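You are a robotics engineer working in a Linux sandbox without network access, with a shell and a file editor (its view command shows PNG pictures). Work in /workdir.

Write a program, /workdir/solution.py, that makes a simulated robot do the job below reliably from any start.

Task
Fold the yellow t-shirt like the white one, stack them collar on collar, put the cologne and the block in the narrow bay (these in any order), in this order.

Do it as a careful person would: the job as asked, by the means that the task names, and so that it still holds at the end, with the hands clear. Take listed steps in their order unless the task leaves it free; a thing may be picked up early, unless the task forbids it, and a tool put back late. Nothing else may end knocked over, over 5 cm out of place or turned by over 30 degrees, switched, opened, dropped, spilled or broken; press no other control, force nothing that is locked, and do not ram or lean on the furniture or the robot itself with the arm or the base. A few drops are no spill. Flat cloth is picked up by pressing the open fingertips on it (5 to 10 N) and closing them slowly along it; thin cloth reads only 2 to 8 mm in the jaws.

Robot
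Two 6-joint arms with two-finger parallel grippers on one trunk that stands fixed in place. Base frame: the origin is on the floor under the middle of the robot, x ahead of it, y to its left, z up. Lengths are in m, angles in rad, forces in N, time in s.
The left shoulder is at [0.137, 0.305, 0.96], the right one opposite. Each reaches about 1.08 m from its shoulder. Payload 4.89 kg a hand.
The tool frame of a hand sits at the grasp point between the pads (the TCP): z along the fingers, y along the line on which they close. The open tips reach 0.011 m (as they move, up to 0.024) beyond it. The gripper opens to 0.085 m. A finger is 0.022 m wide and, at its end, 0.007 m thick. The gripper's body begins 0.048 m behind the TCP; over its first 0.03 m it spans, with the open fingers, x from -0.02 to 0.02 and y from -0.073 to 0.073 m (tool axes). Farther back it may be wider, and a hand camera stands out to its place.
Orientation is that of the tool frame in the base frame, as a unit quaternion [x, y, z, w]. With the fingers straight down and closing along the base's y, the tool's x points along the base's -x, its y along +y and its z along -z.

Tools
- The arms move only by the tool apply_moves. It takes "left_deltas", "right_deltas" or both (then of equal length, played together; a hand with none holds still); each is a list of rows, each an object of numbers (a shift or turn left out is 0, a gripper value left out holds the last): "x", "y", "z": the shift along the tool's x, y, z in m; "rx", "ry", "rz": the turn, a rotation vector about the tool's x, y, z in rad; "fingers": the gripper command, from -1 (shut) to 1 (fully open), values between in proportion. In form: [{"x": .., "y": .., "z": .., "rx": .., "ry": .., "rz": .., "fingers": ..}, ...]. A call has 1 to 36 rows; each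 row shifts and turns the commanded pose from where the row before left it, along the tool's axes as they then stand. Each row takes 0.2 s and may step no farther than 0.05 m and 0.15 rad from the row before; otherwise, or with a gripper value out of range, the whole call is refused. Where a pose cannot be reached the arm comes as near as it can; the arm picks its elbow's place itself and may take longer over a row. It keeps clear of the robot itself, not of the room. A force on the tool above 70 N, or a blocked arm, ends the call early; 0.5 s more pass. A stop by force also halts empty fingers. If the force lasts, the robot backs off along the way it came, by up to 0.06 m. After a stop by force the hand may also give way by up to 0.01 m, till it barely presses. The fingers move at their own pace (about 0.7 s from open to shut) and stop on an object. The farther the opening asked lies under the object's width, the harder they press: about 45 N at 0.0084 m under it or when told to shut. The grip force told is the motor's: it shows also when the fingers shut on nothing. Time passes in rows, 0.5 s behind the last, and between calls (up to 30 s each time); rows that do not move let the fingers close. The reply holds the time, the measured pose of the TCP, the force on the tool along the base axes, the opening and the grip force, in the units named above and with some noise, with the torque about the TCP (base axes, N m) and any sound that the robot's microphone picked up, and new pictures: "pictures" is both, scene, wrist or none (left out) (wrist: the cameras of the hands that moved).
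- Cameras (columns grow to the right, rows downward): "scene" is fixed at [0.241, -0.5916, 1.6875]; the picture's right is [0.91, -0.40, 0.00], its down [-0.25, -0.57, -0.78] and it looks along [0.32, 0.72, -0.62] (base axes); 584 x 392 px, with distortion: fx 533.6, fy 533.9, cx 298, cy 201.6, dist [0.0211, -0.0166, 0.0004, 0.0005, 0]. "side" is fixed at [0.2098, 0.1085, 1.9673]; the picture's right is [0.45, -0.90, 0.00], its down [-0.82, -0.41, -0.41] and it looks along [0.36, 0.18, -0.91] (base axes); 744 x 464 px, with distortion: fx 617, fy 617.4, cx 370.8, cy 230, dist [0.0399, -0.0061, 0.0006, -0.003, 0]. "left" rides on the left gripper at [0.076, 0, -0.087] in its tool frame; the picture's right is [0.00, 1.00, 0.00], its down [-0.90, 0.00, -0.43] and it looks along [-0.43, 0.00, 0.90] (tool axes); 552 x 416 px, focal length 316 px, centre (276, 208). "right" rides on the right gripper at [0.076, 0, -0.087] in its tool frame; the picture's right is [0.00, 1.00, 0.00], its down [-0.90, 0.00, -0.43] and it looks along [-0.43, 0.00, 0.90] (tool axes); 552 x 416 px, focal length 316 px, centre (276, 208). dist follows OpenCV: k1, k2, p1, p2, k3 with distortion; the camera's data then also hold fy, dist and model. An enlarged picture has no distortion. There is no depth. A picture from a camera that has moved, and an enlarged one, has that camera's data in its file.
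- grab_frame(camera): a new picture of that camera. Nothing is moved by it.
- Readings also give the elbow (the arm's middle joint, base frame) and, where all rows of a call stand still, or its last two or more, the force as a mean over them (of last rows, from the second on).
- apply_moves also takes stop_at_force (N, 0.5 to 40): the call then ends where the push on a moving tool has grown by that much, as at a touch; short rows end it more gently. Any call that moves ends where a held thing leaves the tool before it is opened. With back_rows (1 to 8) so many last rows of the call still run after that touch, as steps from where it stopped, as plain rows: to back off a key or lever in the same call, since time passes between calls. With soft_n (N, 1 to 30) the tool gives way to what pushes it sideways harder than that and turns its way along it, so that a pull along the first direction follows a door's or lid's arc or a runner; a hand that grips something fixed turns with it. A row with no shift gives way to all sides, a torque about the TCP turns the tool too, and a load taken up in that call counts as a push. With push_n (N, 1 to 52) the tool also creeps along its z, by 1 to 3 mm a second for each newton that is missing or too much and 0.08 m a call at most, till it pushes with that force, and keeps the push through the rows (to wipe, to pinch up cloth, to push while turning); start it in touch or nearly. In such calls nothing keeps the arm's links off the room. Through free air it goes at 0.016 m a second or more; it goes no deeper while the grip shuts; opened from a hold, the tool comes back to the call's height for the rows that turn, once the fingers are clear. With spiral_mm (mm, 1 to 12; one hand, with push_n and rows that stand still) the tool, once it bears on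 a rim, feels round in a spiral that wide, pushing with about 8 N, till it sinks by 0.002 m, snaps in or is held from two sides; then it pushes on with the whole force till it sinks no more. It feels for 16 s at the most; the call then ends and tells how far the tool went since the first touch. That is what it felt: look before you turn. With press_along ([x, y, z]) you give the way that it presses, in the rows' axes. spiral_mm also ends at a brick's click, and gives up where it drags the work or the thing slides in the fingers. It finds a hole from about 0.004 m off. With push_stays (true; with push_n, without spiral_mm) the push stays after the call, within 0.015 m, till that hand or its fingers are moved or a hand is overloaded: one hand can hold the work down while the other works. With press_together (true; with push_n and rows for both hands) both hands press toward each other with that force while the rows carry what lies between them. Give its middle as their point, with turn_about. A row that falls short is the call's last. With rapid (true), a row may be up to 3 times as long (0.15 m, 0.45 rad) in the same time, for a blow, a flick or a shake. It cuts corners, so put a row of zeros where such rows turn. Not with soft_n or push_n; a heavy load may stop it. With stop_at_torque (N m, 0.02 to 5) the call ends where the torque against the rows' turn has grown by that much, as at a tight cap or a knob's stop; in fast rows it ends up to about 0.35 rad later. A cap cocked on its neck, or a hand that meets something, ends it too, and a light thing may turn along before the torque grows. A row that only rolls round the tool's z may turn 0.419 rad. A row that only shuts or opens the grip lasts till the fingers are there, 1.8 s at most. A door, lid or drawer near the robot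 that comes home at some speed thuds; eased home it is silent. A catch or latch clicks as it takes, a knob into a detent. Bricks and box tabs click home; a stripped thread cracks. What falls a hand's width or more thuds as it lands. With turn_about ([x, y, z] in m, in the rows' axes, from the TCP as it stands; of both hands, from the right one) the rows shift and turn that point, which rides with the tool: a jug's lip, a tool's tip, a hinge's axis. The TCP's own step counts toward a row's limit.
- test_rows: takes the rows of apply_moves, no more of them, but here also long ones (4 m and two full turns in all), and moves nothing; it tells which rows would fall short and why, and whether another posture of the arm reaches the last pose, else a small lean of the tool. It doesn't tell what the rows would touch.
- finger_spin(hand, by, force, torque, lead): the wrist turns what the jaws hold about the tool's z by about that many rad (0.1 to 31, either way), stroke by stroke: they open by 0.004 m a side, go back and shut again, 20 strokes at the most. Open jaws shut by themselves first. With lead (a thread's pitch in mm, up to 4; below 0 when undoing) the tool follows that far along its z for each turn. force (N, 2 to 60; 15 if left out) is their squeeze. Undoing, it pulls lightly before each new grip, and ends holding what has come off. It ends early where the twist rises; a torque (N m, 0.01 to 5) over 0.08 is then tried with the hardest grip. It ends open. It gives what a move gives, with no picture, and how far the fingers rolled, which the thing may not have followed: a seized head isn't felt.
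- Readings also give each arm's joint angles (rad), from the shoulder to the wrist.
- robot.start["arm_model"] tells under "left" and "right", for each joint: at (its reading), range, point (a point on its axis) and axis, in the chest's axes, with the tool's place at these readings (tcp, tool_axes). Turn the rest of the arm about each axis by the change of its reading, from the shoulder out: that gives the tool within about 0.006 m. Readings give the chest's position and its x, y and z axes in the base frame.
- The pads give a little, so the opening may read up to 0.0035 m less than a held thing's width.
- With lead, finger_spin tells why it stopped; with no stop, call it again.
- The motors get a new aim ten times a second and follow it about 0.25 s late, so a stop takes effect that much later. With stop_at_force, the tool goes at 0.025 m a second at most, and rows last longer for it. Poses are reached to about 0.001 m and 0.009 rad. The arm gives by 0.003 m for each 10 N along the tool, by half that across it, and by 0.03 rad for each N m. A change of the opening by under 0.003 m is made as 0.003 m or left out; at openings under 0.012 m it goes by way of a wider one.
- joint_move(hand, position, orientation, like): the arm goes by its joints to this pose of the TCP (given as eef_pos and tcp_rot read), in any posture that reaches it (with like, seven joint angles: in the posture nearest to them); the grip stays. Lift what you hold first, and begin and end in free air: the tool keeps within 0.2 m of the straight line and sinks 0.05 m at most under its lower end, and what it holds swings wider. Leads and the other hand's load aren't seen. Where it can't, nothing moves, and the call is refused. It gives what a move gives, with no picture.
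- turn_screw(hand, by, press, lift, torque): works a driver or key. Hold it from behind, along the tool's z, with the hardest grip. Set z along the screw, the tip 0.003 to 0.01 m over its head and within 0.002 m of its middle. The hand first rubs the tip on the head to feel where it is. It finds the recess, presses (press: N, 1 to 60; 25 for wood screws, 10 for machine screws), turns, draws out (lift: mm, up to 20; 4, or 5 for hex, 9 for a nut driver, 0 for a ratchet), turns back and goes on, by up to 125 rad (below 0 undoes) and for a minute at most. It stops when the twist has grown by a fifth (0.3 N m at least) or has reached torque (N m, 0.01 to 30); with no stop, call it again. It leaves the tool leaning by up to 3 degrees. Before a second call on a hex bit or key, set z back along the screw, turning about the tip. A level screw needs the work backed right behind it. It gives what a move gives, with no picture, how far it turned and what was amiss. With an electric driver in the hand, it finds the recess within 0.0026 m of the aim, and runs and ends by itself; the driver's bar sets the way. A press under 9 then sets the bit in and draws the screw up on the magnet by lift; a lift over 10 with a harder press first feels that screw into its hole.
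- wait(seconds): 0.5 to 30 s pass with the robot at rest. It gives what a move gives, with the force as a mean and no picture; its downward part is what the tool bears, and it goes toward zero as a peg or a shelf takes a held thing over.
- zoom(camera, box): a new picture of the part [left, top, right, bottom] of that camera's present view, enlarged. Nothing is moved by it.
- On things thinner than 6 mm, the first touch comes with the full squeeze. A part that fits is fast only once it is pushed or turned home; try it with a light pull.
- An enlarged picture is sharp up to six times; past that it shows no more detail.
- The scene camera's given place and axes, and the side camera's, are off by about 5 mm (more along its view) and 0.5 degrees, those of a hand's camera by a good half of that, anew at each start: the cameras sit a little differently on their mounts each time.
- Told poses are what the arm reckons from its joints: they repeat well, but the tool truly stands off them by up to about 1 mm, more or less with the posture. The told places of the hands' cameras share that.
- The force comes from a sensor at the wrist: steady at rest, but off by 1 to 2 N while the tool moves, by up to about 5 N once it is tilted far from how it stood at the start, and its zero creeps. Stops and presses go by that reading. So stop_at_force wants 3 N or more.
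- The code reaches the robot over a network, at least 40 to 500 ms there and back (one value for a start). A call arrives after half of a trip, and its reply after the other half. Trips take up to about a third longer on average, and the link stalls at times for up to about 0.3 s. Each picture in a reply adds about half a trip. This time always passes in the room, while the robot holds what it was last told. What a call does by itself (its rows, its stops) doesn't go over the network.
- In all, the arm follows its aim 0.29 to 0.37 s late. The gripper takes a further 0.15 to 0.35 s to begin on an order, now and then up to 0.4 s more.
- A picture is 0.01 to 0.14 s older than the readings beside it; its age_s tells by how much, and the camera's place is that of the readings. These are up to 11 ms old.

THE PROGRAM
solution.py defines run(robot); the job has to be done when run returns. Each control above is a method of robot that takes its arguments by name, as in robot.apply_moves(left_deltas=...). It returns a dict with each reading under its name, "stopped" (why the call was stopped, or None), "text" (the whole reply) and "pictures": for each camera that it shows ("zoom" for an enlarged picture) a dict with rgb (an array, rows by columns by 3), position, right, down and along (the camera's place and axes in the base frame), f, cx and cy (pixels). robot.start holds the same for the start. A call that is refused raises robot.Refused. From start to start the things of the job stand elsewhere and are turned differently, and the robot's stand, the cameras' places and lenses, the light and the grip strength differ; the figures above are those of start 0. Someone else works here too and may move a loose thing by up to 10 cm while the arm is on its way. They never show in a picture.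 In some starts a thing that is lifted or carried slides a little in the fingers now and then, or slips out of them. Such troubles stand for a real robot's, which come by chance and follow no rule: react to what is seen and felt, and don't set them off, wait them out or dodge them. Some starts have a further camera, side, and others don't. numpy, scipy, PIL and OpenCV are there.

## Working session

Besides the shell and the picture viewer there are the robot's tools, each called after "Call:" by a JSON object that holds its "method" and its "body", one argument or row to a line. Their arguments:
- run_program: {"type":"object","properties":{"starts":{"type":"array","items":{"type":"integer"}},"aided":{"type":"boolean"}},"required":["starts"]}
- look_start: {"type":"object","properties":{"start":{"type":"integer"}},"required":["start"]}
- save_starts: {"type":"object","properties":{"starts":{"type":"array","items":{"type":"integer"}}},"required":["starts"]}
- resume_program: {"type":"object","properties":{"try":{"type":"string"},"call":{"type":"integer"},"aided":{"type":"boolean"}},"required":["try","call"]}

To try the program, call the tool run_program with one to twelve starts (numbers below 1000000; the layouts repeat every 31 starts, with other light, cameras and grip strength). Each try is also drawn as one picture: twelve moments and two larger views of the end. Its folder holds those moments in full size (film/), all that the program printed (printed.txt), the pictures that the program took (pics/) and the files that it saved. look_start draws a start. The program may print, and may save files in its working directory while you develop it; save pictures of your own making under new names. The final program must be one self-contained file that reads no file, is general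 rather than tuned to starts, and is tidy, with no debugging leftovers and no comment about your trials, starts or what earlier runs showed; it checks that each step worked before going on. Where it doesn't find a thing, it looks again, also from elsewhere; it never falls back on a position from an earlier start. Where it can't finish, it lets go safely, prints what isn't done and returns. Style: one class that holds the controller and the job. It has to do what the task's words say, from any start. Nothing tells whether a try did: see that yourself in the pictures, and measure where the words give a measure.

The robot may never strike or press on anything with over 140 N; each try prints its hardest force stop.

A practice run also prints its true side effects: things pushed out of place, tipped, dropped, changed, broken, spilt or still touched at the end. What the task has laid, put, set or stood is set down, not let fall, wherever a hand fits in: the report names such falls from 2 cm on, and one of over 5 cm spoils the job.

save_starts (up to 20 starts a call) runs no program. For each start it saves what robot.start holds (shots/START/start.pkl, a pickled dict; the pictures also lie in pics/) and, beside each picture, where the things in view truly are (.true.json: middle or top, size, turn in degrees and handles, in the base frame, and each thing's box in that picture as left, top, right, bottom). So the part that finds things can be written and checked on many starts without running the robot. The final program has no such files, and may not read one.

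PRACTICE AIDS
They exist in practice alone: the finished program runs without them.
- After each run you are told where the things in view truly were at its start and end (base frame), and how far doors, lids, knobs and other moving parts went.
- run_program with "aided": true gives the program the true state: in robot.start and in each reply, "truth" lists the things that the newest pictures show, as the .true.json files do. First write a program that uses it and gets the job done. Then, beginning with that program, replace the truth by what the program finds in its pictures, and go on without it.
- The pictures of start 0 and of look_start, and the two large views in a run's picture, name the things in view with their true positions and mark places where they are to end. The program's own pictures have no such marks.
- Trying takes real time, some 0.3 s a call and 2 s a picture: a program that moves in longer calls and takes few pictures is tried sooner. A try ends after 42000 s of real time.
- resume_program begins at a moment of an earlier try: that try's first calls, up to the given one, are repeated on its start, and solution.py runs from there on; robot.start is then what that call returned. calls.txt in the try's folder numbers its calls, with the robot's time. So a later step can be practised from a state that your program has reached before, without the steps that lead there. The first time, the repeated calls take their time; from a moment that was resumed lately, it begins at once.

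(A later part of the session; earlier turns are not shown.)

Call:
{"method": "run_program", "body": {
  "starts": [1,9,15,19,13,21,23,25],
  "aided": true
}}

```text
start 1: the program ran to its end; ended at 451 s after 214 calls; force stops 0; side effects: none; picture: runs/020_start1/film.png
truly, at the start (base frame, m): yellow t-shirt middle [0.727, 0.442, 0.766], its own corners (two of the hem, then the upper outer ends) [[0.744, 0.45, 0.741], [0.68, 0.468, 0.741], [0.639, 0.478, 0.745], [0.826, 0.436, 0.741]], the middle of its top edge [0.647, 0.525, 0.741], 24% lying open; cologne middle [0.762, 0.131, 0.785], turned -74.0 degrees; narrow bay top [0.327, 0.565, 0.744], turned 47.0 degrees; block middle [0.852, 0.305, 0.76], turned 10.0 degrees; toy car middle [0.544, -0.559, 0.831], turned -126.0 degrees; folded white t-shirt middle [0.448, 0.695, 0.754], turned -43.0 degrees; teal gift tray middle [0.423, 0.667, 0.757], turned -43.0 degrees; box lid middle [0.389, -0.714, 0.897], turned -135.0 degrees; ball of jute twine middle [0.7, -0.403, 0.837], turned -117.0 degrees; gift box middle [0.389, -0.714, 0.848], turned -135.0 degrees
truly, at the end (base frame, m): yellow t-shirt middle [0.727, 0.442, 0.766], its own corners (two of the hem, then the upper outer ends) [[0.744, 0.45, 0.741], [0.68, 0.468, 0.741], [0.639, 0.478, 0.745], [0.826, 0.436, 0.741]], the middle of its top edge [0.647, 0.525, 0.741], 24% lying open; cologne middle [0.866, 0.183, 0.758], turned 85.0 degrees; narrow bay top [0.327, 0.565, 0.744], turned 47.0 degrees; block middle [0.364, 0.533, 0.764], turned 47.0 degrees; toy car middle [0.544, -0.559, 0.831], turned -126.0 degrees; box lid middle [0.389, -0.714, 0.897], turned -135.0 degrees; ball of jute twine middle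 [0.7, -0.403, 0.837], turned -117.0 degrees; gift box middle [0.389, -0.714, 0.848], turned -135.0 degrees; teal gift tray middle [0.423, 0.667, 0.757], turned -43.0 degrees; folded white t-shirt middle [0.448, 0.695, 0.754], turned -43.0 degrees

start 9: the program ran to its end; ended at 433 s after 215 calls; force stops 0; side effects: none; picture: runs/020_start9/film.png
truly, at the start (base frame, m): yellow t-shirt middle [0.839, -0.382, 0.766], its own corners (two of the hem, then the upper outer ends) [[0.858, -0.378, 0.741], [0.798, -0.347, 0.741], [0.76, -0.329, 0.745], [0.934, -0.408, 0.741]], the middle of its top edge [0.777, -0.285, 0.741], 24% lying open; cologne middle [1.01, -0.535, 0.785], turned -94.0 degrees; narrow bay top [0.462, -0.187, 0.744], turned 52.0 degrees; block middle [0.901, -0.519, 0.76], turned -46.0 degrees; folded white t-shirt middle [0.57, -0.046, 0.754], turned -38.0 degrees; teal gift tray middle [0.547, -0.075, 0.757], turned -38.0 degrees
truly, at the end (base frame, m): yellow t-shirt middle [0.839, -0.382, 0.766], its own corners (two of the hem, then the upper outer ends) [[0.858, -0.378, 0.741], [0.798, -0.347, 0.741], [0.76, -0.329, 0.745], [0.934, -0.408, 0.741]], the middle of its top edge [0.777, -0.285, 0.741], 24% lying open; cologne middle [0.712, -0.193, 0.758], turned -82.0 degrees; narrow bay top [0.462, -0.187, 0.744], turned 52.0 degrees; block middle [0.424, -0.154, 0.764], turned 53.0 degrees

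start 15: the program ran to its end; ended at 214 s after 90 calls; force stops 0; side effects: gift tray was pushed out of place; picture: runs/020_start15/film.png
truly, at the start (base frame, m): yellow t-shirt middle [0.822, -0.236, 0.766], its own corners (two of the hem, then the upper outer ends) [[0.841, -0.24, 0.741], [0.8, -0.188, 0.741], [0.773, -0.155, 0.745], [0.897, -0.3, 0.741]], the middle of its top edge [0.807, -0.122, 0.741], 24% lying open; cologne middle [0.714, -0.401, 0.785], turned -139.0 degrees; narrow bay top [0.809, 0.116, 0.744], turned 6.0 degrees; block middle [0.95, -0.442, 0.76], turned -77.0 degrees
truly, at the end (base frame, m): yellow t-shirt middle [0.822, -0.236, 0.766], its own corners (two of the hem, then the upper outer ends) [[0.841, -0.24, 0.741], [0.8, -0.188, 0.741], [0.773, -0.155, 0.745], [0.897, -0.3, 0.741]], the middle of its top edge [0.807, -0.122, 0.741], 24% lying open; cologne middle [0.752, 0.282, 0.758], turned -25.0 degrees; narrow bay top [0.67, 0.072, 0.744], turned -9.0 degrees; block middle [0.677, 0.123, 0.764], turned -9.0 degrees

start 19: the program ran to its end; ended at 331 s after 145 calls; force stops 0; side effects: none; picture: runs/020_start19/film.png
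truly, at the start (base frame, m): yellow t-shirt middle [0.865, -0.361, 0.766], its own corners (two of the hem, then the upper outer ends) [[0.88, -0.372, 0.741], [0.862, -0.308, 0.741], [0.85, -0.268, 0.745], [0.91, -0.449, 0.741]], the middle of its top edge [0.894, -0.25, 0.741], 24% lying open; cologne middle [0.962, -0.608, 0.785], turned 130.0 degrees; narrow bay top [0.783, 0.067, 0.744], turned -13.0 degrees; block middle [0.855, -0.606, 0.76], turned -168.0 degrees
truly, at the end (base frame, m): yellow t-shirt middle [0.865, -0.361, 0.766], its own corners (two of the hem, then the upper outer ends) [[0.88, -0.372, 0.741], [0.862, -0.308, 0.741], [0.85, -0.268, 0.745], [0.91, -0.449, 0.741]], the middle of its top edge [0.894, -0.25, 0.741], 24% lying open; cologne middle [0.77, 0.021, 0.789], turned 140.0 degrees; narrow bay top [0.784, 0.067, 0.744], turned -13.0 degrees; block middle [0.796, 0.117, 0.764], turned 167.0 degrees

start 13: the program ran to its end; ended at 414 s after 222 calls; force stops 0; side effects: none; picture: runs/020_start13/film.png
truly, at the start (base frame, m): yellow t-shirt middle [0.855, 0.421, 0.766], its own corners (two of the hem, then the upper outer ends) [[0.868, 0.435, 0.741], [0.802, 0.424, 0.741], [0.76, 0.417, 0.745], [0.947, 0.455, 0.741]], the middle of its top edge [0.748, 0.462, 0.741], 24% lying open; cologne middle [0.963, 0.342, 0.785], turned -113.0 degrees; narrow bay top [0.444, 0.519, 0.744], turned 42.0 degrees; block middle [0.998, 0.259, 0.76], turned -63.0 degrees; teal gift tray middle [0.547, 0.613, 0.757], turned -48.0 degrees; folded white t-shirt middle [0.575, 0.639, 0.754], turned -48.0 degrees
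truly, at the end (base frame, m): yellow t-shirt middle [0.855, 0.421, 0.766], its own corners (two of the hem, then the upper outer ends) [[0.868, 0.435, 0.741], [0.802, 0.424, 0.741], [0.76, 0.417, 0.745], [0.947, 0.455, 0.741]], the middle of its top edge [0.748, 0.462, 0.741], 24% lying open; cologne middle [0.694, 0.273, 0.758], turned -91.0 degrees; narrow bay top [0.443, 0.519, 0.744], turned 42.0 degrees; block middle [0.478, 0.485, 0.764], turned 43.0 degrees; toy car middle [0.65, -0.594, 0.831], turned -126.0 degrees; box lid middle [0.495, -0.75, 0.897], turned -135.0 degrees; teal gift tray middle [0.547, 0.613, 0.757], turned -48.0 degrees; folded white t-shirt middle [0.575, 0.637, 0.754], turned -48.0 degrees; gift box middle [0.495, -0.75, 0.848], turned -135.0 degrees

start 21: the program ran to its end; ended at 636 s after 248 calls; force stops 0; side effects: none; picture: runs/020_start21/film.png
truly, at the start (base frame, m): yellow t-shirt middle [0.781, -0.226, 0.766], its own corners (two of the hem, then the upper outer ends) [[0.799, -0.231, 0.741], [0.76, -0.177, 0.741], [0.734, -0.144, 0.745], [0.854, -0.293, 0.741]], the middle of its top edge [0.769, -0.112, 0.741], 24% lying open; cologne middle [0.7, -0.491, 0.785], turned -22.0 degrees; narrow bay top [0.752, 0.216, 0.744], turned -1.0 degrees; block middle [0.906, -0.478, 0.76], turned 137.0 degrees
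truly, at the end (base frame, m): yellow t-shirt middle [0.781, -0.226, 0.766], its own corners (two of the hem, then the upper outer ends) [[0.799, -0.231, 0.741], [0.76, -0.177, 0.741], [0.734, -0.144, 0.745], [0.854, -0.293, 0.741]], the middle of its top edge [0.769, -0.112, 0.741], 24% lying open; cologne middle [0.91, -0.016, 0.758], turned 104.0 degrees; narrow bay top [0.75, 0.218, 0.744], turned -1.0 degrees; block middle [0.747, 0.269, 0.764], turned 89.0 degrees

start 23: the program ran to its end; ended at 542 s after 246 calls; force stops 0; side effects: none; picture: runs/020_start23/film.png
truly, at the start (base frame, m): yellow t-shirt middle [0.858, -0.367, 0.766], its own corners (two of the hem, then the upper outer ends) [[0.877, -0.369, 0.741], [0.829, -0.323, 0.741], [0.797, -0.295, 0.745], [0.942, -0.419, 0.741]], the middle of its top edge [0.826, -0.257, 0.741], 24% lying open; cologne middle [0.803, -0.644, 0.785], turned -118.0 degrees; narrow bay top [0.701, 0.104, 0.744], turned -6.0 degrees; block middle [0.899, -0.541, 0.76], turned -36.0 degrees; ball of jute twine middle [0.26, -0.93, 0.837], turned -162.0 degrees; toy car middle [0.04, -0.93, 0.831], turned -171.0 degrees; teal gift tray middle [0.84, 0.091, 0.757], turned -96.0 degrees; folded white t-shirt middle [0.877, 0.087, 0.754], turned -96.0 degrees
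truly, at the end (base frame, m): yellow t-shirt middle [0.858, -0.367, 0.766], its own corners (two of the hem, then the upper outer ends) [[0.877, -0.369, 0.741], [0.829, -0.323, 0.741], [0.797, -0.295, 0.745], [0.942, -0.419, 0.741]], the middle of its top edge [0.826, -0.257, 0.741], 24% lying open; cologne middle [0.771, -0.624, 0.758], turned -117.0 degrees; narrow bay top [0.703, 0.105, 0.744], turned -6.0 degrees; block middle [0.709, 0.158, 0.764], turned -5.0 degrees

start 25: the program ran to its end; ended at 212 s after 88 calls; force stops 0; side effects: none; picture: runs/020_start25/film.png
truly, at the start (base frame, m): yellow t-shirt middle [0.795, 0.361, 0.766], its own corners (two of the hem, then the upper outer ends) [[0.811, 0.37, 0.741], [0.746, 0.383, 0.741], [0.704, 0.39, 0.745], [0.893, 0.361, 0.741]], the middle of its top edge [0.709, 0.437, 0.741], 24% lying open; cologne middle [0.896, 0.133, 0.785], turned -145.0 degrees; narrow bay top [0.375, 0.605, 0.744], turned 31.0 degrees; block middle [0.917, -0.004, 0.76], turned -130.0 degrees; teal gift tray middle [0.496, 0.676, 0.757], turned -59.0 degrees; folded white t-shirt middle [0.528, 0.695, 0.754], turned -59.0 degrees
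truly, at the end (base frame, m): yellow t-shirt middle [0.795, 0.361, 0.766], its own corners (two of the hem, then the upper outer ends) [[0.811, 0.37, 0.741], [0.746, 0.383, 0.741], [0.704, 0.39, 0.745], [0.893, 0.361, 0.741]], the middle of its top edge [0.709, 0.437, 0.741], 24% lying open; cologne middle [0.741, 0.804, 0.758], turned 12.0 degrees; narrow bay top [0.378, 0.602, 0.744], turned 30.0 degrees; block middle [0.804, 0.794, 0.76], turned -59.0 degrees; toy car middle [0.615, -0.629, 0.831], turned -126.0 degrees; teal gift tray middle [0.498, 0.673, 0.757], turned -60.0 degrees; ball of jute twine middle [0.771, -0.474, 0.837], turned -117.0 degrees; folded white t-shirt middle [0.531, 0.693, 0.754], turned -60.0 degrees; gift box middle [0.459, -0.785, 0.848], turned -135.0 degrees
```

```bash
cd /workdir; for s in 1 9 15 19 13 21 23 25; do echo "== $s"; cat runs/020_start$s/log.txt | grep -v "table is\|see0\|block at" | cut -c1-150; done
```

```text
== 1
   22|  23   cologne at [0.762 0.132]  q0.80 err [-0.     0.001] tilt 0
   25|  48 moving the cologne aside
   48|  67 STOP stopped in row 7 (left hand): the held thing left the tool; the commanded pose is now the measured one w 24 85
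   56|  72   cologne at [0.731 0.176]  q0.68 err [-0.002  0.001] tilt 0
   56|  72 moving the cologne aside
   87| 102   cologne at [0.756 0.784]  q0.83 err [-0.002  0.001] tilt 0
   87| 102 moving the block aside
  117| 130 cleared
  123| 135 knocked
  129| 140   cologne at [0.762 0.736] LYING 4.86 q0.80 err [-0.005  0.012] tilt 90
  132| 143 back True
  138| 148   cologne at [0.762 0.736] LYING 4.86 q0.81 err [-0.005  0.012] tilt 90
  141| 151 moving the cologne aside
  173| 179   cologne at [0.874 0.183] LYING 3.06 q0.86 err [0.011 0.   ] tilt 90
  177| 183 moving the cologne aside
  203| 205   cologne at [0.877 0.183] LYING 3.07 q0.87 err [0.01 0.  ] tilt 90
  207| 209 moving the cologne aside
  233| 231   cologne at [0.877 0.183] LYING 3.06 q0.85 err [0.011 0.001] tilt 90
  237| 234 moving the cologne aside
  262| 256   cologne at [0.876 0.184] LYING 3.06 q0.84 err [0.01  0.001] tilt 90
  267| 259 moving the cologne aside
  293| 281   cologne at [0.876 0.184] LYING 3.06 q0.85 err [0.011 0.001] tilt 90
  297| 284 moving the cologne aside
  322| 305   cologne at [0.877 0.183] LYING 3.06 q0.86 err [0.01 0.  ] tilt 90
  327| 309 moving the cologne aside
  352| 330   cologne at [0.876 0.184] LYING 3.06 q0.85 err [0.01  0.001] tilt 90
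  357| 333 moving the cologne aside
  382| 354   cologne at [0.878 0.184] LYING 3.06 q0.84 err [0.01  0.001] tilt 90
  386| 357 moving the cologne aside
  412| 378   cologne at [0.876 0.184] LYING 3.06 q0.85 err [0.01  0.001] tilt 90
  412| 378 in bay cologne False
  419| 384 putting the block into the bay
  449| 412 in bay block True
== 9
   24|  25   cologne at [ 1.015 -0.535]  q0.72 err [ 0.005 -0.   ] tilt 0
   27|  68 moving the cologne aside
   66|  99   cologne at [ 0.982 -0.694]  q0.78 err [ 0.003 -0.   ] tilt 0
   66|  99 moving the block aside
  102| 132 cleared
  112| 139 knocked
  116| 144   cologne at [ 1.006 -0.729] LYING 5.31 q0.91 err [-0.005  0.011] tilt 90
  120| 148 no slide needed
  120| 148 back True
  127| 154   cologne at [ 1.006 -0.73 ] LYING 5.32 q0.92 err [-0.005  0.01 ] tilt 90
  132| 157 moving the cologne aside
  168| 192   cologne at [ 0.7   -0.194] LYING 0.32 q0.88 err [-0.011 -0.002] tilt 90
  171| 195 moving the cologne aside
  194| 216   cologne at [ 0.702 -0.195] LYING 0.13 q0.87 err [-0.01 -0.  ] tilt 90
  197| 219 moving the cologne aside
  221| 240   cologne at [ 0.682 -0.215] LYING 0.12 q0.87 err [-0.01 -0.  ] tilt 90
  224| 243 moving the cologne aside
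  248| 264   cologne at [ 0.701 -0.194] LYING 0.13 q0.86 err [-0.011 -0.   ] tilt 90
  250| 266 moving the cologne aside
  274| 286   cologne at [ 0.702 -0.194] LYING 0.14 q0.69 err [-0.01 -0.  ] tilt 90
  277| 289 moving the cologne aside
  300| 310   cologne at [ 0.681 -0.215] LYING 0.12 q0.86 err [-0.011 -0.001] tilt 90
  303| 312 moving the cologne aside
  326| 333   cologne at [ 0.683 -0.216] LYING 0.12 q0.86 err [-0.01  -0.001] tilt 90
  329| 336 moving the cologne aside
  353| 356   cologne at [ 0.681 -0.214] LYING 0.13 q0.87 err [-0.01 -0.  ] tilt 90
  356| 359 moving the cologne aside
  391| 388   cologne at [ 0.701 -0.194] LYING 0.14 q0.86 err [-0.011 -0.001] tilt 90
  391| 388 in bay cologne False
  402| 398 putting the block into the bay
  430| 422 in bay block True
== 15
   28|  28   cologne at [ 0.713 -0.398]  q0.65 err [-0.001  0.003] tilt 0
   31|  81 moving the block aside
   85| 125 moving the cologne aside
  126| 164   cologne at [0.794 0.325]  q0.82 err [0.    0.002] tilt 0
  126| 164 cleared
  131| 168 knocked
  136| 173   cologne at [0.793 0.286] LYING 4.64 q0.75 err [0.001 0.014] tilt 69
  143| 179 slide 0.16 -0.26
  152| 185 sliding the tray
  169| 202 slid True
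  173| 206 back False
  178| 210   cologne at [0.758 0.294] LYING 4.27 q0.90 err [0.006 0.012] tilt 90
  181| 212 in bay cologne False
  186| 218 putting the block into the bay
  210| 240 in bay block True
== 19
   29|  29   cologne at [ 0.968 -0.61 ]  q0.88 err [ 0.006 -0.002] tilt 0
   32|  75 moving the cologne aside
   68| 103   cologne at [ 0.976 -0.724]  q0.86 err [ 0.003 -0.003] tilt 0
   68| 103 moving the block aside
   88| 121 cleared
   93| 125 knocked
   98| 129   cologne at [ 1.02  -0.743] LYING 5.87 q0.94 err [-0.008  0.002] tilt 90
  101| 133 slide 0.09 0.00
  108| 138 sliding the tray
  129| 156 slid True
  131| 158 sliding the tray
  152| 175 back True
  161| 182   cologne at [ 1.02  -0.743] LYING 5.87 q0.94 err [-0.008  0.002] tilt 90
  168| 187 moving the cologne aside
  198| 215   cologne at [ 0.735 -0.563] LYING 5.88 q0.83 err [-0.008  0.003] tilt 90
  204| 220 standing the cologne up
  230| 241   cologne at [ 0.733 -0.564]  q0.82 err [ 0.004 -0.002] tilt 0
  236| 249 putting the cologne into the bay
  275| 289   cologne at [0.771 0.019]  q0.83 err [ 0.001 -0.002] tilt 0
  275| 289 in bay cologne True
  289| 300 putting the block into the bay
  328| 347 in bay block True
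== 13
   23|  23   cologne at [0.962 0.344]  q0.71 err [-0.001  0.002] tilt 0
   25|  44 moving the block aside
   58|  74 moving the cologne aside
   87| 103   cologne at [0.763 0.834]  q0.82 err [-0.001  0.001] tilt 0
   87| 103 cleared
   92| 108 knocked
   96| 111   cologne at [0.774 0.788] LYING 1.85 q0.79 err [-0.005  0.012] tilt 90
  100| 115 slide 0.12 0.00
  103| 118 sliding the tray
  119| 132 slid True
  120| 134 sliding the tray
  137| 149 back True
  142| 153   cologne at [0.773 0.788] LYING 4.99 q0.80 err [-0.006  0.012] tilt 90
  144| 155 moving the cologne aside
  156| 172 STOP stopped in row 36 (left hand): the held thing left the tool; the commanded pose is now the measured one w 24 85
  172| 178   cologne at [0.732 0.313] LYING 0.08 q0.82 err [0.01  0.001] tilt 90
  175| 181 moving the cologne aside
  199| 203   cologne at [0.704 0.274] LYING 6.26 q0.79 err [0.01  0.001] tilt 90
  202| 206 moving the cologne aside
  225| 224   cologne at [0.705 0.273] LYING 6.26 q0.80 err [0.01  0.001] tilt 90
  228| 227 moving the cologne aside
  251| 246   cologne at [0.704 0.274] LYING 6.25 q0.80 err [0.01  0.001] tilt 90
  254| 249 moving the cologne aside
  276| 268   cologne at [0.705 0.273] LYING 3.12 q0.76 err [0.01 0.  ] tilt 90
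  279| 271 moving the cologne aside
  302| 290   cologne at [0.704 0.274] LYING 3.11 q0.76 err [0.01  0.001] tilt 90
  305| 293 moving the cologne aside
  328| 311   cologne at [0.705 0.274] LYING 3.12 q0.77 err [0.011 0.   ] tilt 90
  331| 314 moving the cologne aside
  353| 333   cologne at [0.703 0.274] LYING 3.13 q0.77 err [0.01  0.001] tilt 90
  356| 335 moving the cologne aside
  378| 353   cologne at [0.704 0.274] LYING 6.26 q0.79 err [0.01  0.001] tilt 90
  378| 353 in bay cologne False
  384| 359 putting the block into the bay
  412| 383 in bay block True
== 21
   34|  33   cologne at [ 0.699 -0.49 ]  q0.74 err [-0.001  0.001] tilt 0
   38|  86 moving the block aside
   94| 130 moving the cologne aside
  131| 164   cologne at [ 0.835 -0.017]  q0.77 err [-0.001  0.002] tilt 0
  131| 164 cleared
  137| 169 knocked
  143| 173   cologne at [ 0.849 -0.061] LYING 5.09 q0.85 err [-0.006  0.013] tilt 90
  146| 177 slide 0.08 0.00
  155| 184 sliding the tray
  175| 200 slid True
  177| 203 sliding the tray
  195| 219 back True
  207| 228   cologne at [ 0.849 -0.061] LYING 5.08 q0.86 err [-0.006  0.013] tilt 90
  215| 234 moving the cologne aside
  250| 262   cologne at [ 0.897 -0.019] LYING 5.90 q0.93 err [-0.014  0.007] tilt 90
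  258| 268 moving the cologne aside
  292| 295   cologne at [ 0.897 -0.02 ] LYING 5.90 q0.90 err [-0.013  0.006] tilt 90
  301| 301 moving the cologne aside
  334| 329   cologne at [ 0.897 -0.019] LYING 5.90 q0.90 err [-0.013  0.006] tilt 90
  343| 335 moving the cologne aside
  377| 362   cologne at [ 0.897 -0.019] LYING 5.90 q0.92 err [-0.014  0.006] tilt 90
  385| 368 moving the cologne aside
  419| 395   cologne at [ 0.896 -0.019] LYING 5.89 q0.92 err [-0.014  0.006] tilt 90
  428| 401 moving the cologne aside
  458| 422   cologne at [ 0.992 -0.054] LYING 6.12 q0.91 err [-0.014  0.002] tilt 90
  466| 428 moving the cologne aside
  500| 455   cologne at [ 0.897 -0.018] LYING 0.22 q0.90 err [-0.014 -0.001] tilt 90
  509| 461 moving the cologne aside
  542| 486   cologne at [ 0.896 -0.018] LYING 0.23 q0.89 err [-0.014 -0.001] tilt 90
  550| 492 moving the cologne aside
  583| 518   cologne at [ 0.896 -0.019] LYING 0.24 q0.90 err [-0.014 -0.003] tilt 90
  583| 518 in bay cologne False
  595| 528 putting the block into the bay
  632| 557 in bay block True
== 23
   32|  30   cologne at [ 0.802 -0.645]  q0.81 err [-0.001 -0.001] tilt 0
   35|  57 moving the cologne aside
   75|  87   cologne at [ 0.837 -0.758]  q0.80 err [ 0. -0.] tilt 0
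   75|  87 moving the block aside
   97| 107 cleared
  104| 113 knocked
  109| 117   cologne at [ 0.835 -0.802] LYING 4.68 q0.81 err [-0.001  0.012] tilt 90
  112| 122 slide 0.06 0.00
  122| 129 sliding the tray
  139| 143 slid True
  141| 145 sliding the tray
  157| 159 back True
  167| 167   cologne at [ 0.835 -0.802] LYING 4.69 q0.83 err [-0.001  0.012] tilt 90
  176| 173 moving the cologne aside
  208| 201   cologne at [ 0.757 -0.619] LYING 5.82 q0.86 err [-0.012  0.004] tilt 90
  215| 206 moving the cologne aside
  243| 229   cologne at [ 0.756 -0.619] LYING 5.81 q0.86 err [-0.013  0.005] tilt 90
  250| 235 moving the cologne aside
  278| 257   cologne at [ 0.757 -0.619] LYING 5.80 q0.86 err [-0.013  0.005] tilt 90
  285| 262 moving the cologne aside
  312| 286   cologne at [ 0.757 -0.619] LYING 5.81 q0.85 err [-0.012  0.005] tilt 90
  319| 292 moving the cologne aside
  347| 313   cologne at [ 0.757 -0.619] LYING 5.80 q0.69 err [-0.012  0.005] tilt 90
  354| 319 moving the cologne aside
  382| 342   cologne at [ 0.757 -0.619] LYING 5.81 q0.85 err [-0.013  0.005] tilt 90
  389| 347 moving the cologne aside
  416| 369   cologne at [ 0.758 -0.619] LYING 5.81 q0.69 err [-0.012  0.005] tilt 90
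  423| 375 moving the cologne aside
  450| 396   cologne at [ 0.757 -0.62 ] LYING 5.81 q0.69 err [-0.013  0.005] tilt 90
  458| 401 moving the cologne aside
  485| 422   cologne at [ 0.758 -0.619] LYING 5.81 q0.85 err [-0.013  0.005] tilt 90
  485| 422 in bay cologne False
  495| 430 putting the block into the bay
  539| 466 in bay block True
== 25
   23|  24   cologne at [0.895 0.133]  q0.66 err [-0.001 -0.   ] tilt 0
   26|  54 moving the block aside
   65|  88 moving the cologne aside
   79| 103 STOP stopped in row 16 (left hand): the held thing left the tool; the commanded pose is now the measured one w 24 85
   88| 108   cologne at [0.924 0.3  ]  q0.57 err [-0.002 -0.002] tilt 0
   88| 108 moving the cologne aside
  118| 137   cologne at [0.722 0.871]  q0.77 err [-0.002 -0.002] tilt 0
  118| 137 cleared
  124| 142 knocked
  128| 146   cologne at [0.736 0.814] LYING 4.90 q0.88 err [-0.005  0.01 ] tilt 90
  132| 150 slide 0.19 0.52
  136| 154 sliding the tray
  157| 175 slid True
  158| 176 sliding the tray
  178| 196 back True
  183| 201   cologne at [0.736 0.814] LYING 4.90 q0.89 err [-0.005  0.01 ] tilt 90
  186| 210 in bay cologne False
  198| 231 in bay block False
```

```bash
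cd /workdir; ls; wc -l src/*.py; cat dev/mk.sh dev/build.sh; cat src/a_core.py
```

```text
__pycache__
dev
pics
runs
shots
solution.py
src
src_v14
src_v15
src_v16
src_v17
start0
view
   398 src/a_core.py
   347 src/b_see.py
   356 src/c_things.py
   135 src/ca_tray.py
   447 src/d_cloth.py
   103 src/e_open.py
   148 src/f_fold.py
    69 src/g_job.py
     4 src/z_run.py
  2007 total
#!/bin/bash
cd /workdir; cat dev/devjob.py dev/$1.py > dev/tail.py; dev/build.sh dev/tail.py
#!/bin/bash
# usage: build.sh [dev tail]
cd /workdir; cat src/[a-y]*_*.py ${1:-src/z_run.py} > solution.py; python3 -m py_compile solution.py
"""Fold the yellow t-shirt, stack it on the white one and put cologne and block into the narrow bay."""
import contextlib
import itertools

import cv2
import numpy as np
from scipy import ndimage, optimize, spatial
from scipy.spatial.transform import Rotation

HANDS = ('left', 'right')
UP = np.array([0.0, 0.0, 1.0])
TIP = 0.024                      # the shut fingertips reach this far beyond the TCP
OPEN = 0.085
MOST_LEAN, MOST_ROLL = 1.4, 2.75
CAMERA = np.array([0.076, 0.0, -0.087])
FINGERS_DOWN = np.diag([-1.0, 1.0, -1.0])
TRAY_HEIGHT, TRAY_FLOOR, PILE_HEIGHT, STACK_HEIGHT = 0.034, 0.004, 0.022, 0.07
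BLOCK_SIDE = 0.04
BOTTLE_RADIUS, BOTTLE_MIDDLE, BOTTLE_HEIGHT = 0.018, 0.033, 0.09
BOTTLE = [(BOTTLE_RADIUS, 0.002), (BOTTLE_RADIUS, 0.056), (0.014, 0.065), (0.0108, 0.068)]     # rings: (radius, height)
LABEL = (0.009, 0.052)
CAP = [BOTTLE[-1], (BOTTLE[-1][0], BOTTLE_HEIGHT)]
MOST_MOVES = 32                  # so many times the shirt is handled before the job is given up
FELL_SHORT = 'a hand fell short'
MAP_STEP = 0.001
STITCH = 0.035                   # how much darker a row of stitches is than the cloth beside it

# Half of the flat shirt's outline (along from the hem, across from the middle), and the edges between its points.
PATTERN = np.array([(0.0, 0.0), (0.0, 0.149), (0.253, 0.152), (0.244, 0.187), (0.331, 0.243), (0.403, 0.135),
                    (0.44, 0.054), (0.427, 0.03), (0.423, 0.0)])
EDGES = ('hem', 'side', 'armpit', 'cuff', 'sleeve', 'shoulder', 'collar', 'collar')
PRINT = np.array([0.292, 0.0])   # the middle of the print on the front
HALFWAY = 0.215                  # the shirt is folded in two this far from the hem,
CREASE = 0.093                   # and its sides are folded under along lines this far from the middle
SIDE_GRIPS = (0.152, 0.018)      # such a line is held at these distances from the first fold
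LONGEST = 0.52                   # from a cuff to the far corner of the hem
PLEAT = 0.018                    # a pinch draws this much cloth into the jaws from either side
SHAPES = dict(flat=(PATTERN, EDGES),
              halved=(np.array([(HALFWAY, 0.0), (HALFWAY, 0.15), *PATTERN[2:]]), ('fold', *EDGES[1:])),
              folded=(np.array([(HALFWAY, 0.0), (HALFWAY, CREASE), (0.421, CREASE), *PATTERN[6:]]), ('fold', 'side', *EDGES[5:])))
LEVELS = dict(flat=0.006, halved=0.016, folded=0.04)     # heights over the table at which these shapes are mapped

# Ways to hang the shirt between the hands: the likely and the longest span, the length that hangs down, and half
# of the outline that it covers once it is laid down, from the middle between the hands. One of the pairs of places
# 'next' should then lie within 'reach' of the hands. 'finish' is the end of the way down: (way left, height).
PLAIN_FINISH = [(0.13, 0.17), (0.02, 0.045), (0.0, 0.015)]
CORNER_HOLD = dict(span=0.37, longest=0.5, hang=0.31, half=[(0.02, 0.22), (-0.2, 0.2), (-0.3, 0.08)],
                   next=[[(-0.28, -0.05), (-0.28, 0.05)]], reach=1.04, finish=PLAIN_FINISH)
SHOULDER_HOLD = dict(span=0.28, longest=0.4, hang=0.385, half=(PATTERN[1:7] - [0.38, 0])[::-1],
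                     next=[[(-0.175, 0.135), (-0.175, -0.135)]], reach=0.97, finish=PLAIN_FINISH)
HEM_HOLD = dict(span=0.23, longest=0.31, hang=0.425, half=[0.015, 0] - PATTERN[1:7] * [1, -1],
                next=[[(-0.19, 0.135), (-0.19, -0.135)]], reach=0.97, finish=PLAIN_FINISH)
HALF_HOLD = dict(span=0.27, longest=0.32, hang=0.225, half=[HALFWAY + PLEAT, 0] - SHAPES['halved'][0][1:7] * [1, -1],
                 next=[[(PLEAT - grip, y) for grip in SIDE_GRIPS] for y in (CREASE, -CREASE)], reach=0.97,
                 finish=[(0.13, 0.125), (0.05, 0.05), (0.015, 0.02)])

# The way of the hands over the pile: (across, height). It lays one side down, turns back and ends with the other.
SIDE_LAY = [(0.1, 0.335), (-0.013, 0.23), (-0.096, 0.183), (-0.055, 0.152), (0.015, 0.061), (0.06, 0.028), (0.075, 0.019)]


class Failed(Exception):
    """A step could not be done."""


class Slipped(Exception):
    """A hand has lost its hold on the cloth."""


def unit(v):
    v = np.asarray(v, float)
    return v / np.maximum(np.linalg.norm(v, axis=-1, keepdims=True), 1e-9)


def heading(angle):
    return np.stack([np.cos(angle), np.sin(angle)], -1)


def angle_of(v):
    return np.arctan2(v[..., 1], v[..., 0])


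def left_of(v):
    return np.stack([-v[..., 1], v[..., 0]], -1)


def wrap(angle):
    return (angle + np.pi) % (2 * np.pi) - np.pi


def length(v):
    return np.linalg.norm(v, axis=-1)


def at_height(xy, z):
    xy = np.asarray(xy, float)
    return np.concatenate([xy, np.broadcast_to(z, xy.shape[:-1])[..., None]], -1)


def other_than(hand):
    return HANDS[1 - HANDS.index(hand)]


def disc(radius):
    return cv2.getStructuringElement(cv2.MORPH_ELLIPSE, (2 * int(radius) + 1,) * 2)


def morph(mask, operation, radius):
    return cv2.morphologyEx(mask.astype(np.uint8), operation, disc(radius)) > 0


def largest(mask):
    count, labels, stats, _ = cv2.connectedComponentsWithStats(mask.astype(np.uint8))
    return labels == 1 + np.argmax(stats[1:, cv2.CC_STAT_AREA]) if count > 1 else mask & False


class Job:
    """Controller and job.

    A hand pose is the vector [x, y, z, yaw, lean x, lean y, opening]: the place of the fingertips, the way
    that the hand camera faces, the lean of the fingers away from straight down, and the opening of the jaws.
    """

    def __init__(self, robot):
        self.robot = robot
        self.state = robot.start
        self.arms = {hand: self.measure_arm(hand) for hand in HANDS}
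        self.opening = {hand: self.state[hand + '_grip_width'] for hand in HANDS}
        self.baseline = unit(self.arms['left']['base'] - self.arms['right']['base'])[:2]
        self.z = 0.75
        self.table = self.tray = self.pile = self.bay = None
        self.things, self.gains = {}, {}
        self.shirt_at = self.shirt_outline = self.twist = None
        self.tray_home, self.tray_aside, self.tray_drawn = None, None, False
        self.shape, self.holds, self.moves = 'flat', [], 0

    def note(self, text):
        print('%6.1f s: %s' % (self.state['clock'], text), flush=True)

    # ---------------------------------------------------------------- kinematics

    def measure_arm(self, hand):
        """Link lengths and joint ranges from the robot's own arm model."""
        model, joints = self.state['arm_model'][hand], [0, 1, 3, 4, 5, 6]
        point = np.array(model['point'])[joints] + self.state['chest position']
        axis = np.array(model['axis'])[joints]
        tcp = np.array(model['tcp']) + self.state['chest position']
        return dict(base=point[0], side=-np.sign(axis[0][2]), limits=np.array(model['range'])[joints],
                    upper=length(np.cross(point[2] - point[1], axis[1])),
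                    fore=length(np.cross(point[3] - point[2], axis[1])),
                    offset=(point[4] - point[0]) @ axis[1], wrist=abs((point[5] - point[4]) @ axis[4]),
                    tool=abs((tcp - point[4]) @ axis[5]))

    @staticmethod
    def frame(pose):
        """TCP position and rotation matrix of one pose or of an array of poses."""
        flat = np.reshape(pose, (-1, 7))
        swing = Rotation.from_rotvec(at_height(-left_of(flat[:, 4:6]), 0.0))
        turn = (swing * Rotation.from_rotvec(flat[:, 3:4] * UP)).as_matrix() @ FINGERS_DOWN
        turn = turn.reshape(np.shape(pose)[:-1] + (3, 3))
        return pose[..., :3] - TIP * turn[..., 2], turn

    def bearing(self, hand, point):
        return angle_of(np.asarray(point)[..., :2] - self.arms[hand]['base'][:2])

    def distance(self, hand, point):
        return length(np.asarray(point)[..., :2] - self.arms[hand]['base'][:2])

    def neutral(self, hand, point):
        """The yaw at which the wrist is in the middle of its range."""
        return self.bearing(hand, point) - np.arcsin(self.arms[hand]['offset'] / np.maximum(self.distance(hand, point), 0.2))

    def pose(self, hand, point, yaw, tilt=0.0, opening=None):
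        """A pose that is tilted about the jaws' line; the yaw is unwound to lie within the wrist's range."""
        middle = self.neutral(hand, point)
        return np.array([*point, middle + wrap(yaw - middle), *(tilt * heading(yaw)),
                         self.opening[hand] if opening is None else opening])

    def now(self, hand):
        """The measured pose of a hand."""
        turn = Rotation.from_quat(self.state[hand + '_tcp_rot'])
        along = turn.apply(UP)
        lean = unit(along[:2]) * np.arccos(np.clip(-along[2], -1, 1))
        facing = (Rotation.from_rotvec(at_height(left_of(lean), 0.0)) * turn).apply([-1.0, 0, 0])
        point = np.array(self.state[hand + '_eef_pos']) + TIP * along
        rolled = self.neutral(hand, point) + self.arms[hand]['side'] * self.state[hand + '_joint angles'][-1]
        return np.array([*point, rolled + wrap(angle_of(facing) - rolled), *lean, self.opening[hand]])

    def joints(self, hand, pose):
        """Joint angles, spare reach, and the chain shoulder, elbow, wrists, TCP, camera."""
        arm = self.arms[hand]
        tcp, turn = self.frame(pose)
        along, across = turn[..., 2], turn[..., 0]
        centre = tcp - arm['tool'] * along
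        radius = np.maximum(self.distance(hand, centre), abs(arm['offset']) + 1e-6)
        azimuth = self.bearing(hand, centre) - np.arcsin(arm['offset'] / radius)
        out, normal = at_height(heading(azimuth), 0.0), at_height(left_of(heading(azimuth)), 0.0)
        hinge = unit(np.cross(along, normal))
        wrist = centre - arm['wrist'] * hinge
        far, high = ((wrist - arm['base']) * out).sum(-1), wrist[..., 2] - arm['base'][2]
        span = np.hypot(far, high)
        upper, fore = arm['upper'], arm['fore']
        bend = np.arccos(np.clip((span ** 2 - upper ** 2 - fore ** 2) / (2 * upper * fore), -1, 1))
        lift = np.arctan2(far, high) - np.arctan2(fore * np.sin(bend), upper + fore * np.cos(bend))
        pitch = lift + bend - np.arctan2((hinge * out).sum(-1), hinge[..., 2]) + np.pi / 2
        roll = np.arctan2((np.cross(hinge, across) * along).sum(-1), -(hinge * across).sum(-1))
        angles = np.stack([-arm['side'] * azimuth, lift, bend, (pitch + 1.3) % (2 * np.pi) - 1.3,
                           np.arccos(np.clip(-arm['side'] * (along * normal).sum(-1), -1, 1)),
                           arm['side'] * roll], -1)
        shoulder = arm['base'] + arm['offset'] * normal
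        elbow = arm['base'] + upper * (out * np.sin(lift)[..., None] + UP * np.cos(lift)[..., None])
        chain = [shoulder, elbow + arm['offset'] * normal, elbow, wrist - arm['offset'] * normal, wrist, centre,
                 tcp - 0.05 * along, tcp + turn @ CAMERA]
        return angles, upper + fore - span, np.stack(chain, -2)

    def feasible(self, hand, pose, spare=0.008):
        """Whether the arm reaches these poses and keeps off the table and the wall behind it."""
        angles, left, chain = self.joints(hand, pose)
        limits = self.arms[hand]['limits']
        good = (left >= spare) & (np.sin(angles[..., 4]) > 0.45)
        good &= ((angles > limits[:, 0] + 0.12) & (angles < limits[:, 1] - 0.12)).all(-1)
        good &= abs(pose[..., 3] - self.neutral(hand, pose) - self.arms[hand]['side'] * angles[..., 5]) < 2.0
        good &= (chain[..., 3:6, 2].min(-1) > self.z + 0.125) & (chain[..., 7, 2] > self.z + 0.042)
        if self.table:
            good &= self.on_table(chain[..., :2])[..., 1].max(-1) < self.table['size'][1] - 0.075
        return good

    def leaned(self, hand, poses, spare=0.008):
        """How far each pose must lean away from the shoulder to be reached (nan where nothing helps)."""
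        amounts = np.arange(0.0, MOST_LEAN, 0.05)
        trials = np.repeat(poses[..., None, :], len(amounts), -2)
        trials[..., 4:6] += heading(self.bearing(hand, poses))[..., None, :] * amounts[:, None]
        good = self.feasible(hand, trials, spare) & (length(trials[..., 4:6]) < MOST_LEAN)
        return np.where(good.any(-1), amounts[good.argmax(-1)], np.nan)

    def within_reach(self, hand, pose):
        """The pose with as much outward lean as it needs."""
        pose = np.array(pose, float)
        pose[4:6] += heading(self.bearing(hand, pose)) * np.nan_to_num(self.leaned(hand, pose), nan=0.6)
        return pose

    def body(self, hand, pose):
        """Points along the links of an arm."""
        chain = self.joints(hand, pose)[2]
        steps = np.linspace(0, 1, 8)[:, None]
        return np.concatenate([chain[..., None, i, :] * (1 - steps) + chain[..., None, i + 1, :] * steps
                               for i in range(chain.shape[-2] - 1)], -2)

    def arm_gap(self, poses):
        """Room between the two arms, less what the robot keeps free round its links, for each pair of poses."""
        one, other = (self.body(hand, poses[hand]) for hand in HANDS)
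        radii = np.repeat([0.135, 0.06, 0.065, 0.05, 0.05, 0.045, 0.035], 8)
        return (length(one[..., None, :] - other[..., None, :, :]) - radii - radii[:, None]).min((-1, -2))

    def passes_idle(self, hand, poses):
        """Whether one arm keeps clear of the other one's home."""
        idle = other_than(hand)
        return self.arm_gap({hand: poses, idle: self.home(idle)}) > 0.01

    def keep_apart(self, dense):
        """Lean the hands outward where the arms would come too close: that draws a wrist back and lifts an elbow."""
        need = {hand: np.zeros(len(dense[hand])) for hand in HANDS}

        def with_lean(hand, amounts):
            return dense[hand] + np.pad(heading(self.bearing(hand, dense[hand])) * amounts[:, None], ((0, 0), (4, 1)))

        for _ in range(16):
            now = {hand: with_lean(hand, need[hand]) for hand in HANDS}
            gap = self.arm_gap(now)
            if gap[1:].min(initial=1) >= 0.005:
                break
            gains = []
            for hand in HANDS:
                trial = with_lean(hand, need[hand] + 0.1)
                allowed = self.feasible(hand, trial, 0.0) & (length(trial[:, 4:6]) < MOST_LEAN) & (gap < 0.005)
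                gains.append((self.arm_gap({**now, hand: trial}) - gap) * allowed)
            for i, hand in enumerate(HANDS):
                need[hand] += 0.1 * ((np.argmax(gains, 0) == i) & (gains[i] > 0.001))
        for hand in HANDS:
            spare = np.maximum(MOST_LEAN - length(dense[hand][:, 4:6]), 0)
            dense[hand] = with_lean(hand, np.minimum(self.ramped(need[hand]), spare))

    # ---------------------------------------------------------------- motion

    def read(self, reply):
        if 'left_eef_pos' in reply:
            self.state = reply
        return reply

    def move(self, paths, speed=0.24, rest=0, **options):
        """Play lists of poses (equally many for each hand) and return why the motion was stopped, if it was."""
        ends = {hand: [self.now(hand)] + [np.asarray(p, float) for p in path] for hand, path in paths.items()}
        dense = {hand: [ends[hand][0]] for hand in paths}
        for leg in range(len(next(iter(paths.values())))):
            count = 1
            for hand in paths:
                a, b = ends[hand][leg:leg + 2]
                count = max(count, length(self.frame(b)[0] - self.frame(a)[0]) / (0.2 * speed),
                            np.hypot(b[3] - a[3], length(b[4:6] - a[4:6])) / 0.135, abs(b[6] - a[6]) / 0.03)
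            for hand in paths:
                dense[hand] += list(np.linspace(*ends[hand][leg:leg + 2], int(np.ceil(count - 0.02)) + 1)[1:])
        dense = {hand: self.keep_in_reach(hand, np.array(poses)) for hand, poses in dense.items()}
        if len(dense) == 2:
            self.keep_apart(dense)
        rows = self.rows(dense)
        for hand in paths:
            rows[hand] += [{}] * rest
        for first in range(0, len(next(iter(rows.values()))), 36):
            batch = {hand + '_deltas': rows[hand][first:first + 36] for hand in paths}
            reply = self.read(self.robot.apply_moves(**batch, **options))
            for hand in paths:
                told = [row['fingers'] for row in batch[hand + '_deltas'] if 'fingers' in row]
                if told:
                    self.opening[hand] = (told[-1] + 1) / 2 * OPEN
            if reply['stopped']:
                return reply['stopped']
        if any(length(self.now(hand)[:3] - dense[hand][-1, :3]) > 0.03 for hand in paths):
            return FELL_SHORT
        return None

    def keep_in_reach(self, hand, poses):
        """Add outward lean, smoothly, wherever a path would leave the arm's reach."""
        need = self.ramped(np.nan_to_num(self.leaned(hand, poses, 0.003)))
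        need = np.minimum(need, np.maximum(MOST_LEAN - length(poses[:, 4:6]), 0))
        poses[:, 4:6] += heading(self.bearing(hand, poses)) * need[:, None]
        return poses

    @staticmethod
    def ramped(need):
        """The least values along a path that cover the needs, change gently and begin at zero."""
        index = np.arange(len(need))
        return np.maximum((need * (index > 0) - 0.06 * abs(index[:, None] - index)).max(1), 0) * (index > 0)

    def rows(self, dense):
        """Rows for apply_moves; a step that is too long for one row is split."""
        frames = {hand: self.frame(poses) for hand, poses in dense.items()}
        rows = {hand: [] for hand in dense}
        for i in range(len(next(iter(dense.values()))) - 1):
            steps = {hand: (tcp[i + 1] - tcp[i], Rotation.from_matrix(turn[i].T @ turn[i + 1]).as_rotvec())
                     for hand, (tcp, turn) in frames.items()}
            parts = max(1, *(int(np.ceil(max(length(s) / 0.0498, length(t) / 0.149))) for s, t in steps.values()))
            for hand, (shift, turn) in steps.items():
                for part in range(parts):
                    axes = frames[hand][1][i] @ Rotation.from_rotvec(turn * part / parts).as_matrix()
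                    values = np.concatenate([axes.T @ shift, turn]) / parts
                    row = dict(zip(('x', 'y', 'z', 'rx', 'ry', 'rz'), map(float, values)))
                    if abs(dense[hand][i + 1, 6] - dense[hand][i, 6]) > 1e-5:
                        row['fingers'] = float(np.clip(2 * dense[hand][i + 1, 6] / OPEN - 1, -1, 1))
                    rows[hand].append(row)
        return rows

    @staticmethod
    def shifted(pose, by=(0, 0, 0), z=None, opening=None):
        pose = np.array(pose, float)
        pose[:len(by)] += by
        if z is not None:
            pose[2] = z
        if opening is not None:
            pose[6] = opening
        return pose

    def route(self, hand, goal, clearance=0.15):
        """Three poses that take a hand up, across and down to its goal."""
        start = self.now(hand)
        level = self.z + clearance
        return [self.within_reach(hand, self.shifted(start, z=level)) if start[2] < level - 0.01 else start,
                self.within_reach(hand, self.shifted(goal, z=level)) if goal[2] < level - 0.01 else goal, goal]

    def home(self, hand):
        base = self.arms[hand]['base']
        return self.pose(hand, [base[0] + 0.36, base[1], self.z + 0.3], 0.0, opening=OPEN)

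    def travel(self, goals, clearance=0.15):
        """Take empty hands to their goals through free air, an idle one home first; true if they got there."""
        self.go_home(set(HANDS) - set(goals))
        for direct in (True, False):
            if not self.move({hand: self.route(hand, goal, clearance) for hand, goal in goals.items()}):
                return True
            if direct:
                self.go_home(HANDS)
        return False

    def go_home(self, hands):
        """Take hands home, one by one; an arm that is stuck on the straight way goes by its joints."""
        for hand in sorted(hands, key=lambda hand: self.distance(hand, self.now(hand))):
            if length((self.now(hand) - self.home(hand))[:6]) > 0.04 and self.move({hand: self.route(hand, self.home(hand), 0.2)}):
                tcp, turn = self.frame(self.home(hand))
                with contextlib.suppress(self.robot.Refused):
                    self.read(self.robot.joint_move(hand=hand, position=tcp.tolist(),
                                                    orientation=Rotation.from_matrix(turn).as_quat().tolist(),
                                                    like=list(self.robot.start[hand + '_joint angles'])))

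    def touch_down(self, hand, depth, force=5.0):
        """Lower a hand by at most depth; true if it met something."""
        stop = self.move({hand: [self.shifted(self.now(hand), [0, 0, -depth])]}, speed=0.05, stop_at_force=force)
        return stop not in (None, FELL_SHORT)

    def width(self, hand):
        return self.state[hand + '_grip_width']
```

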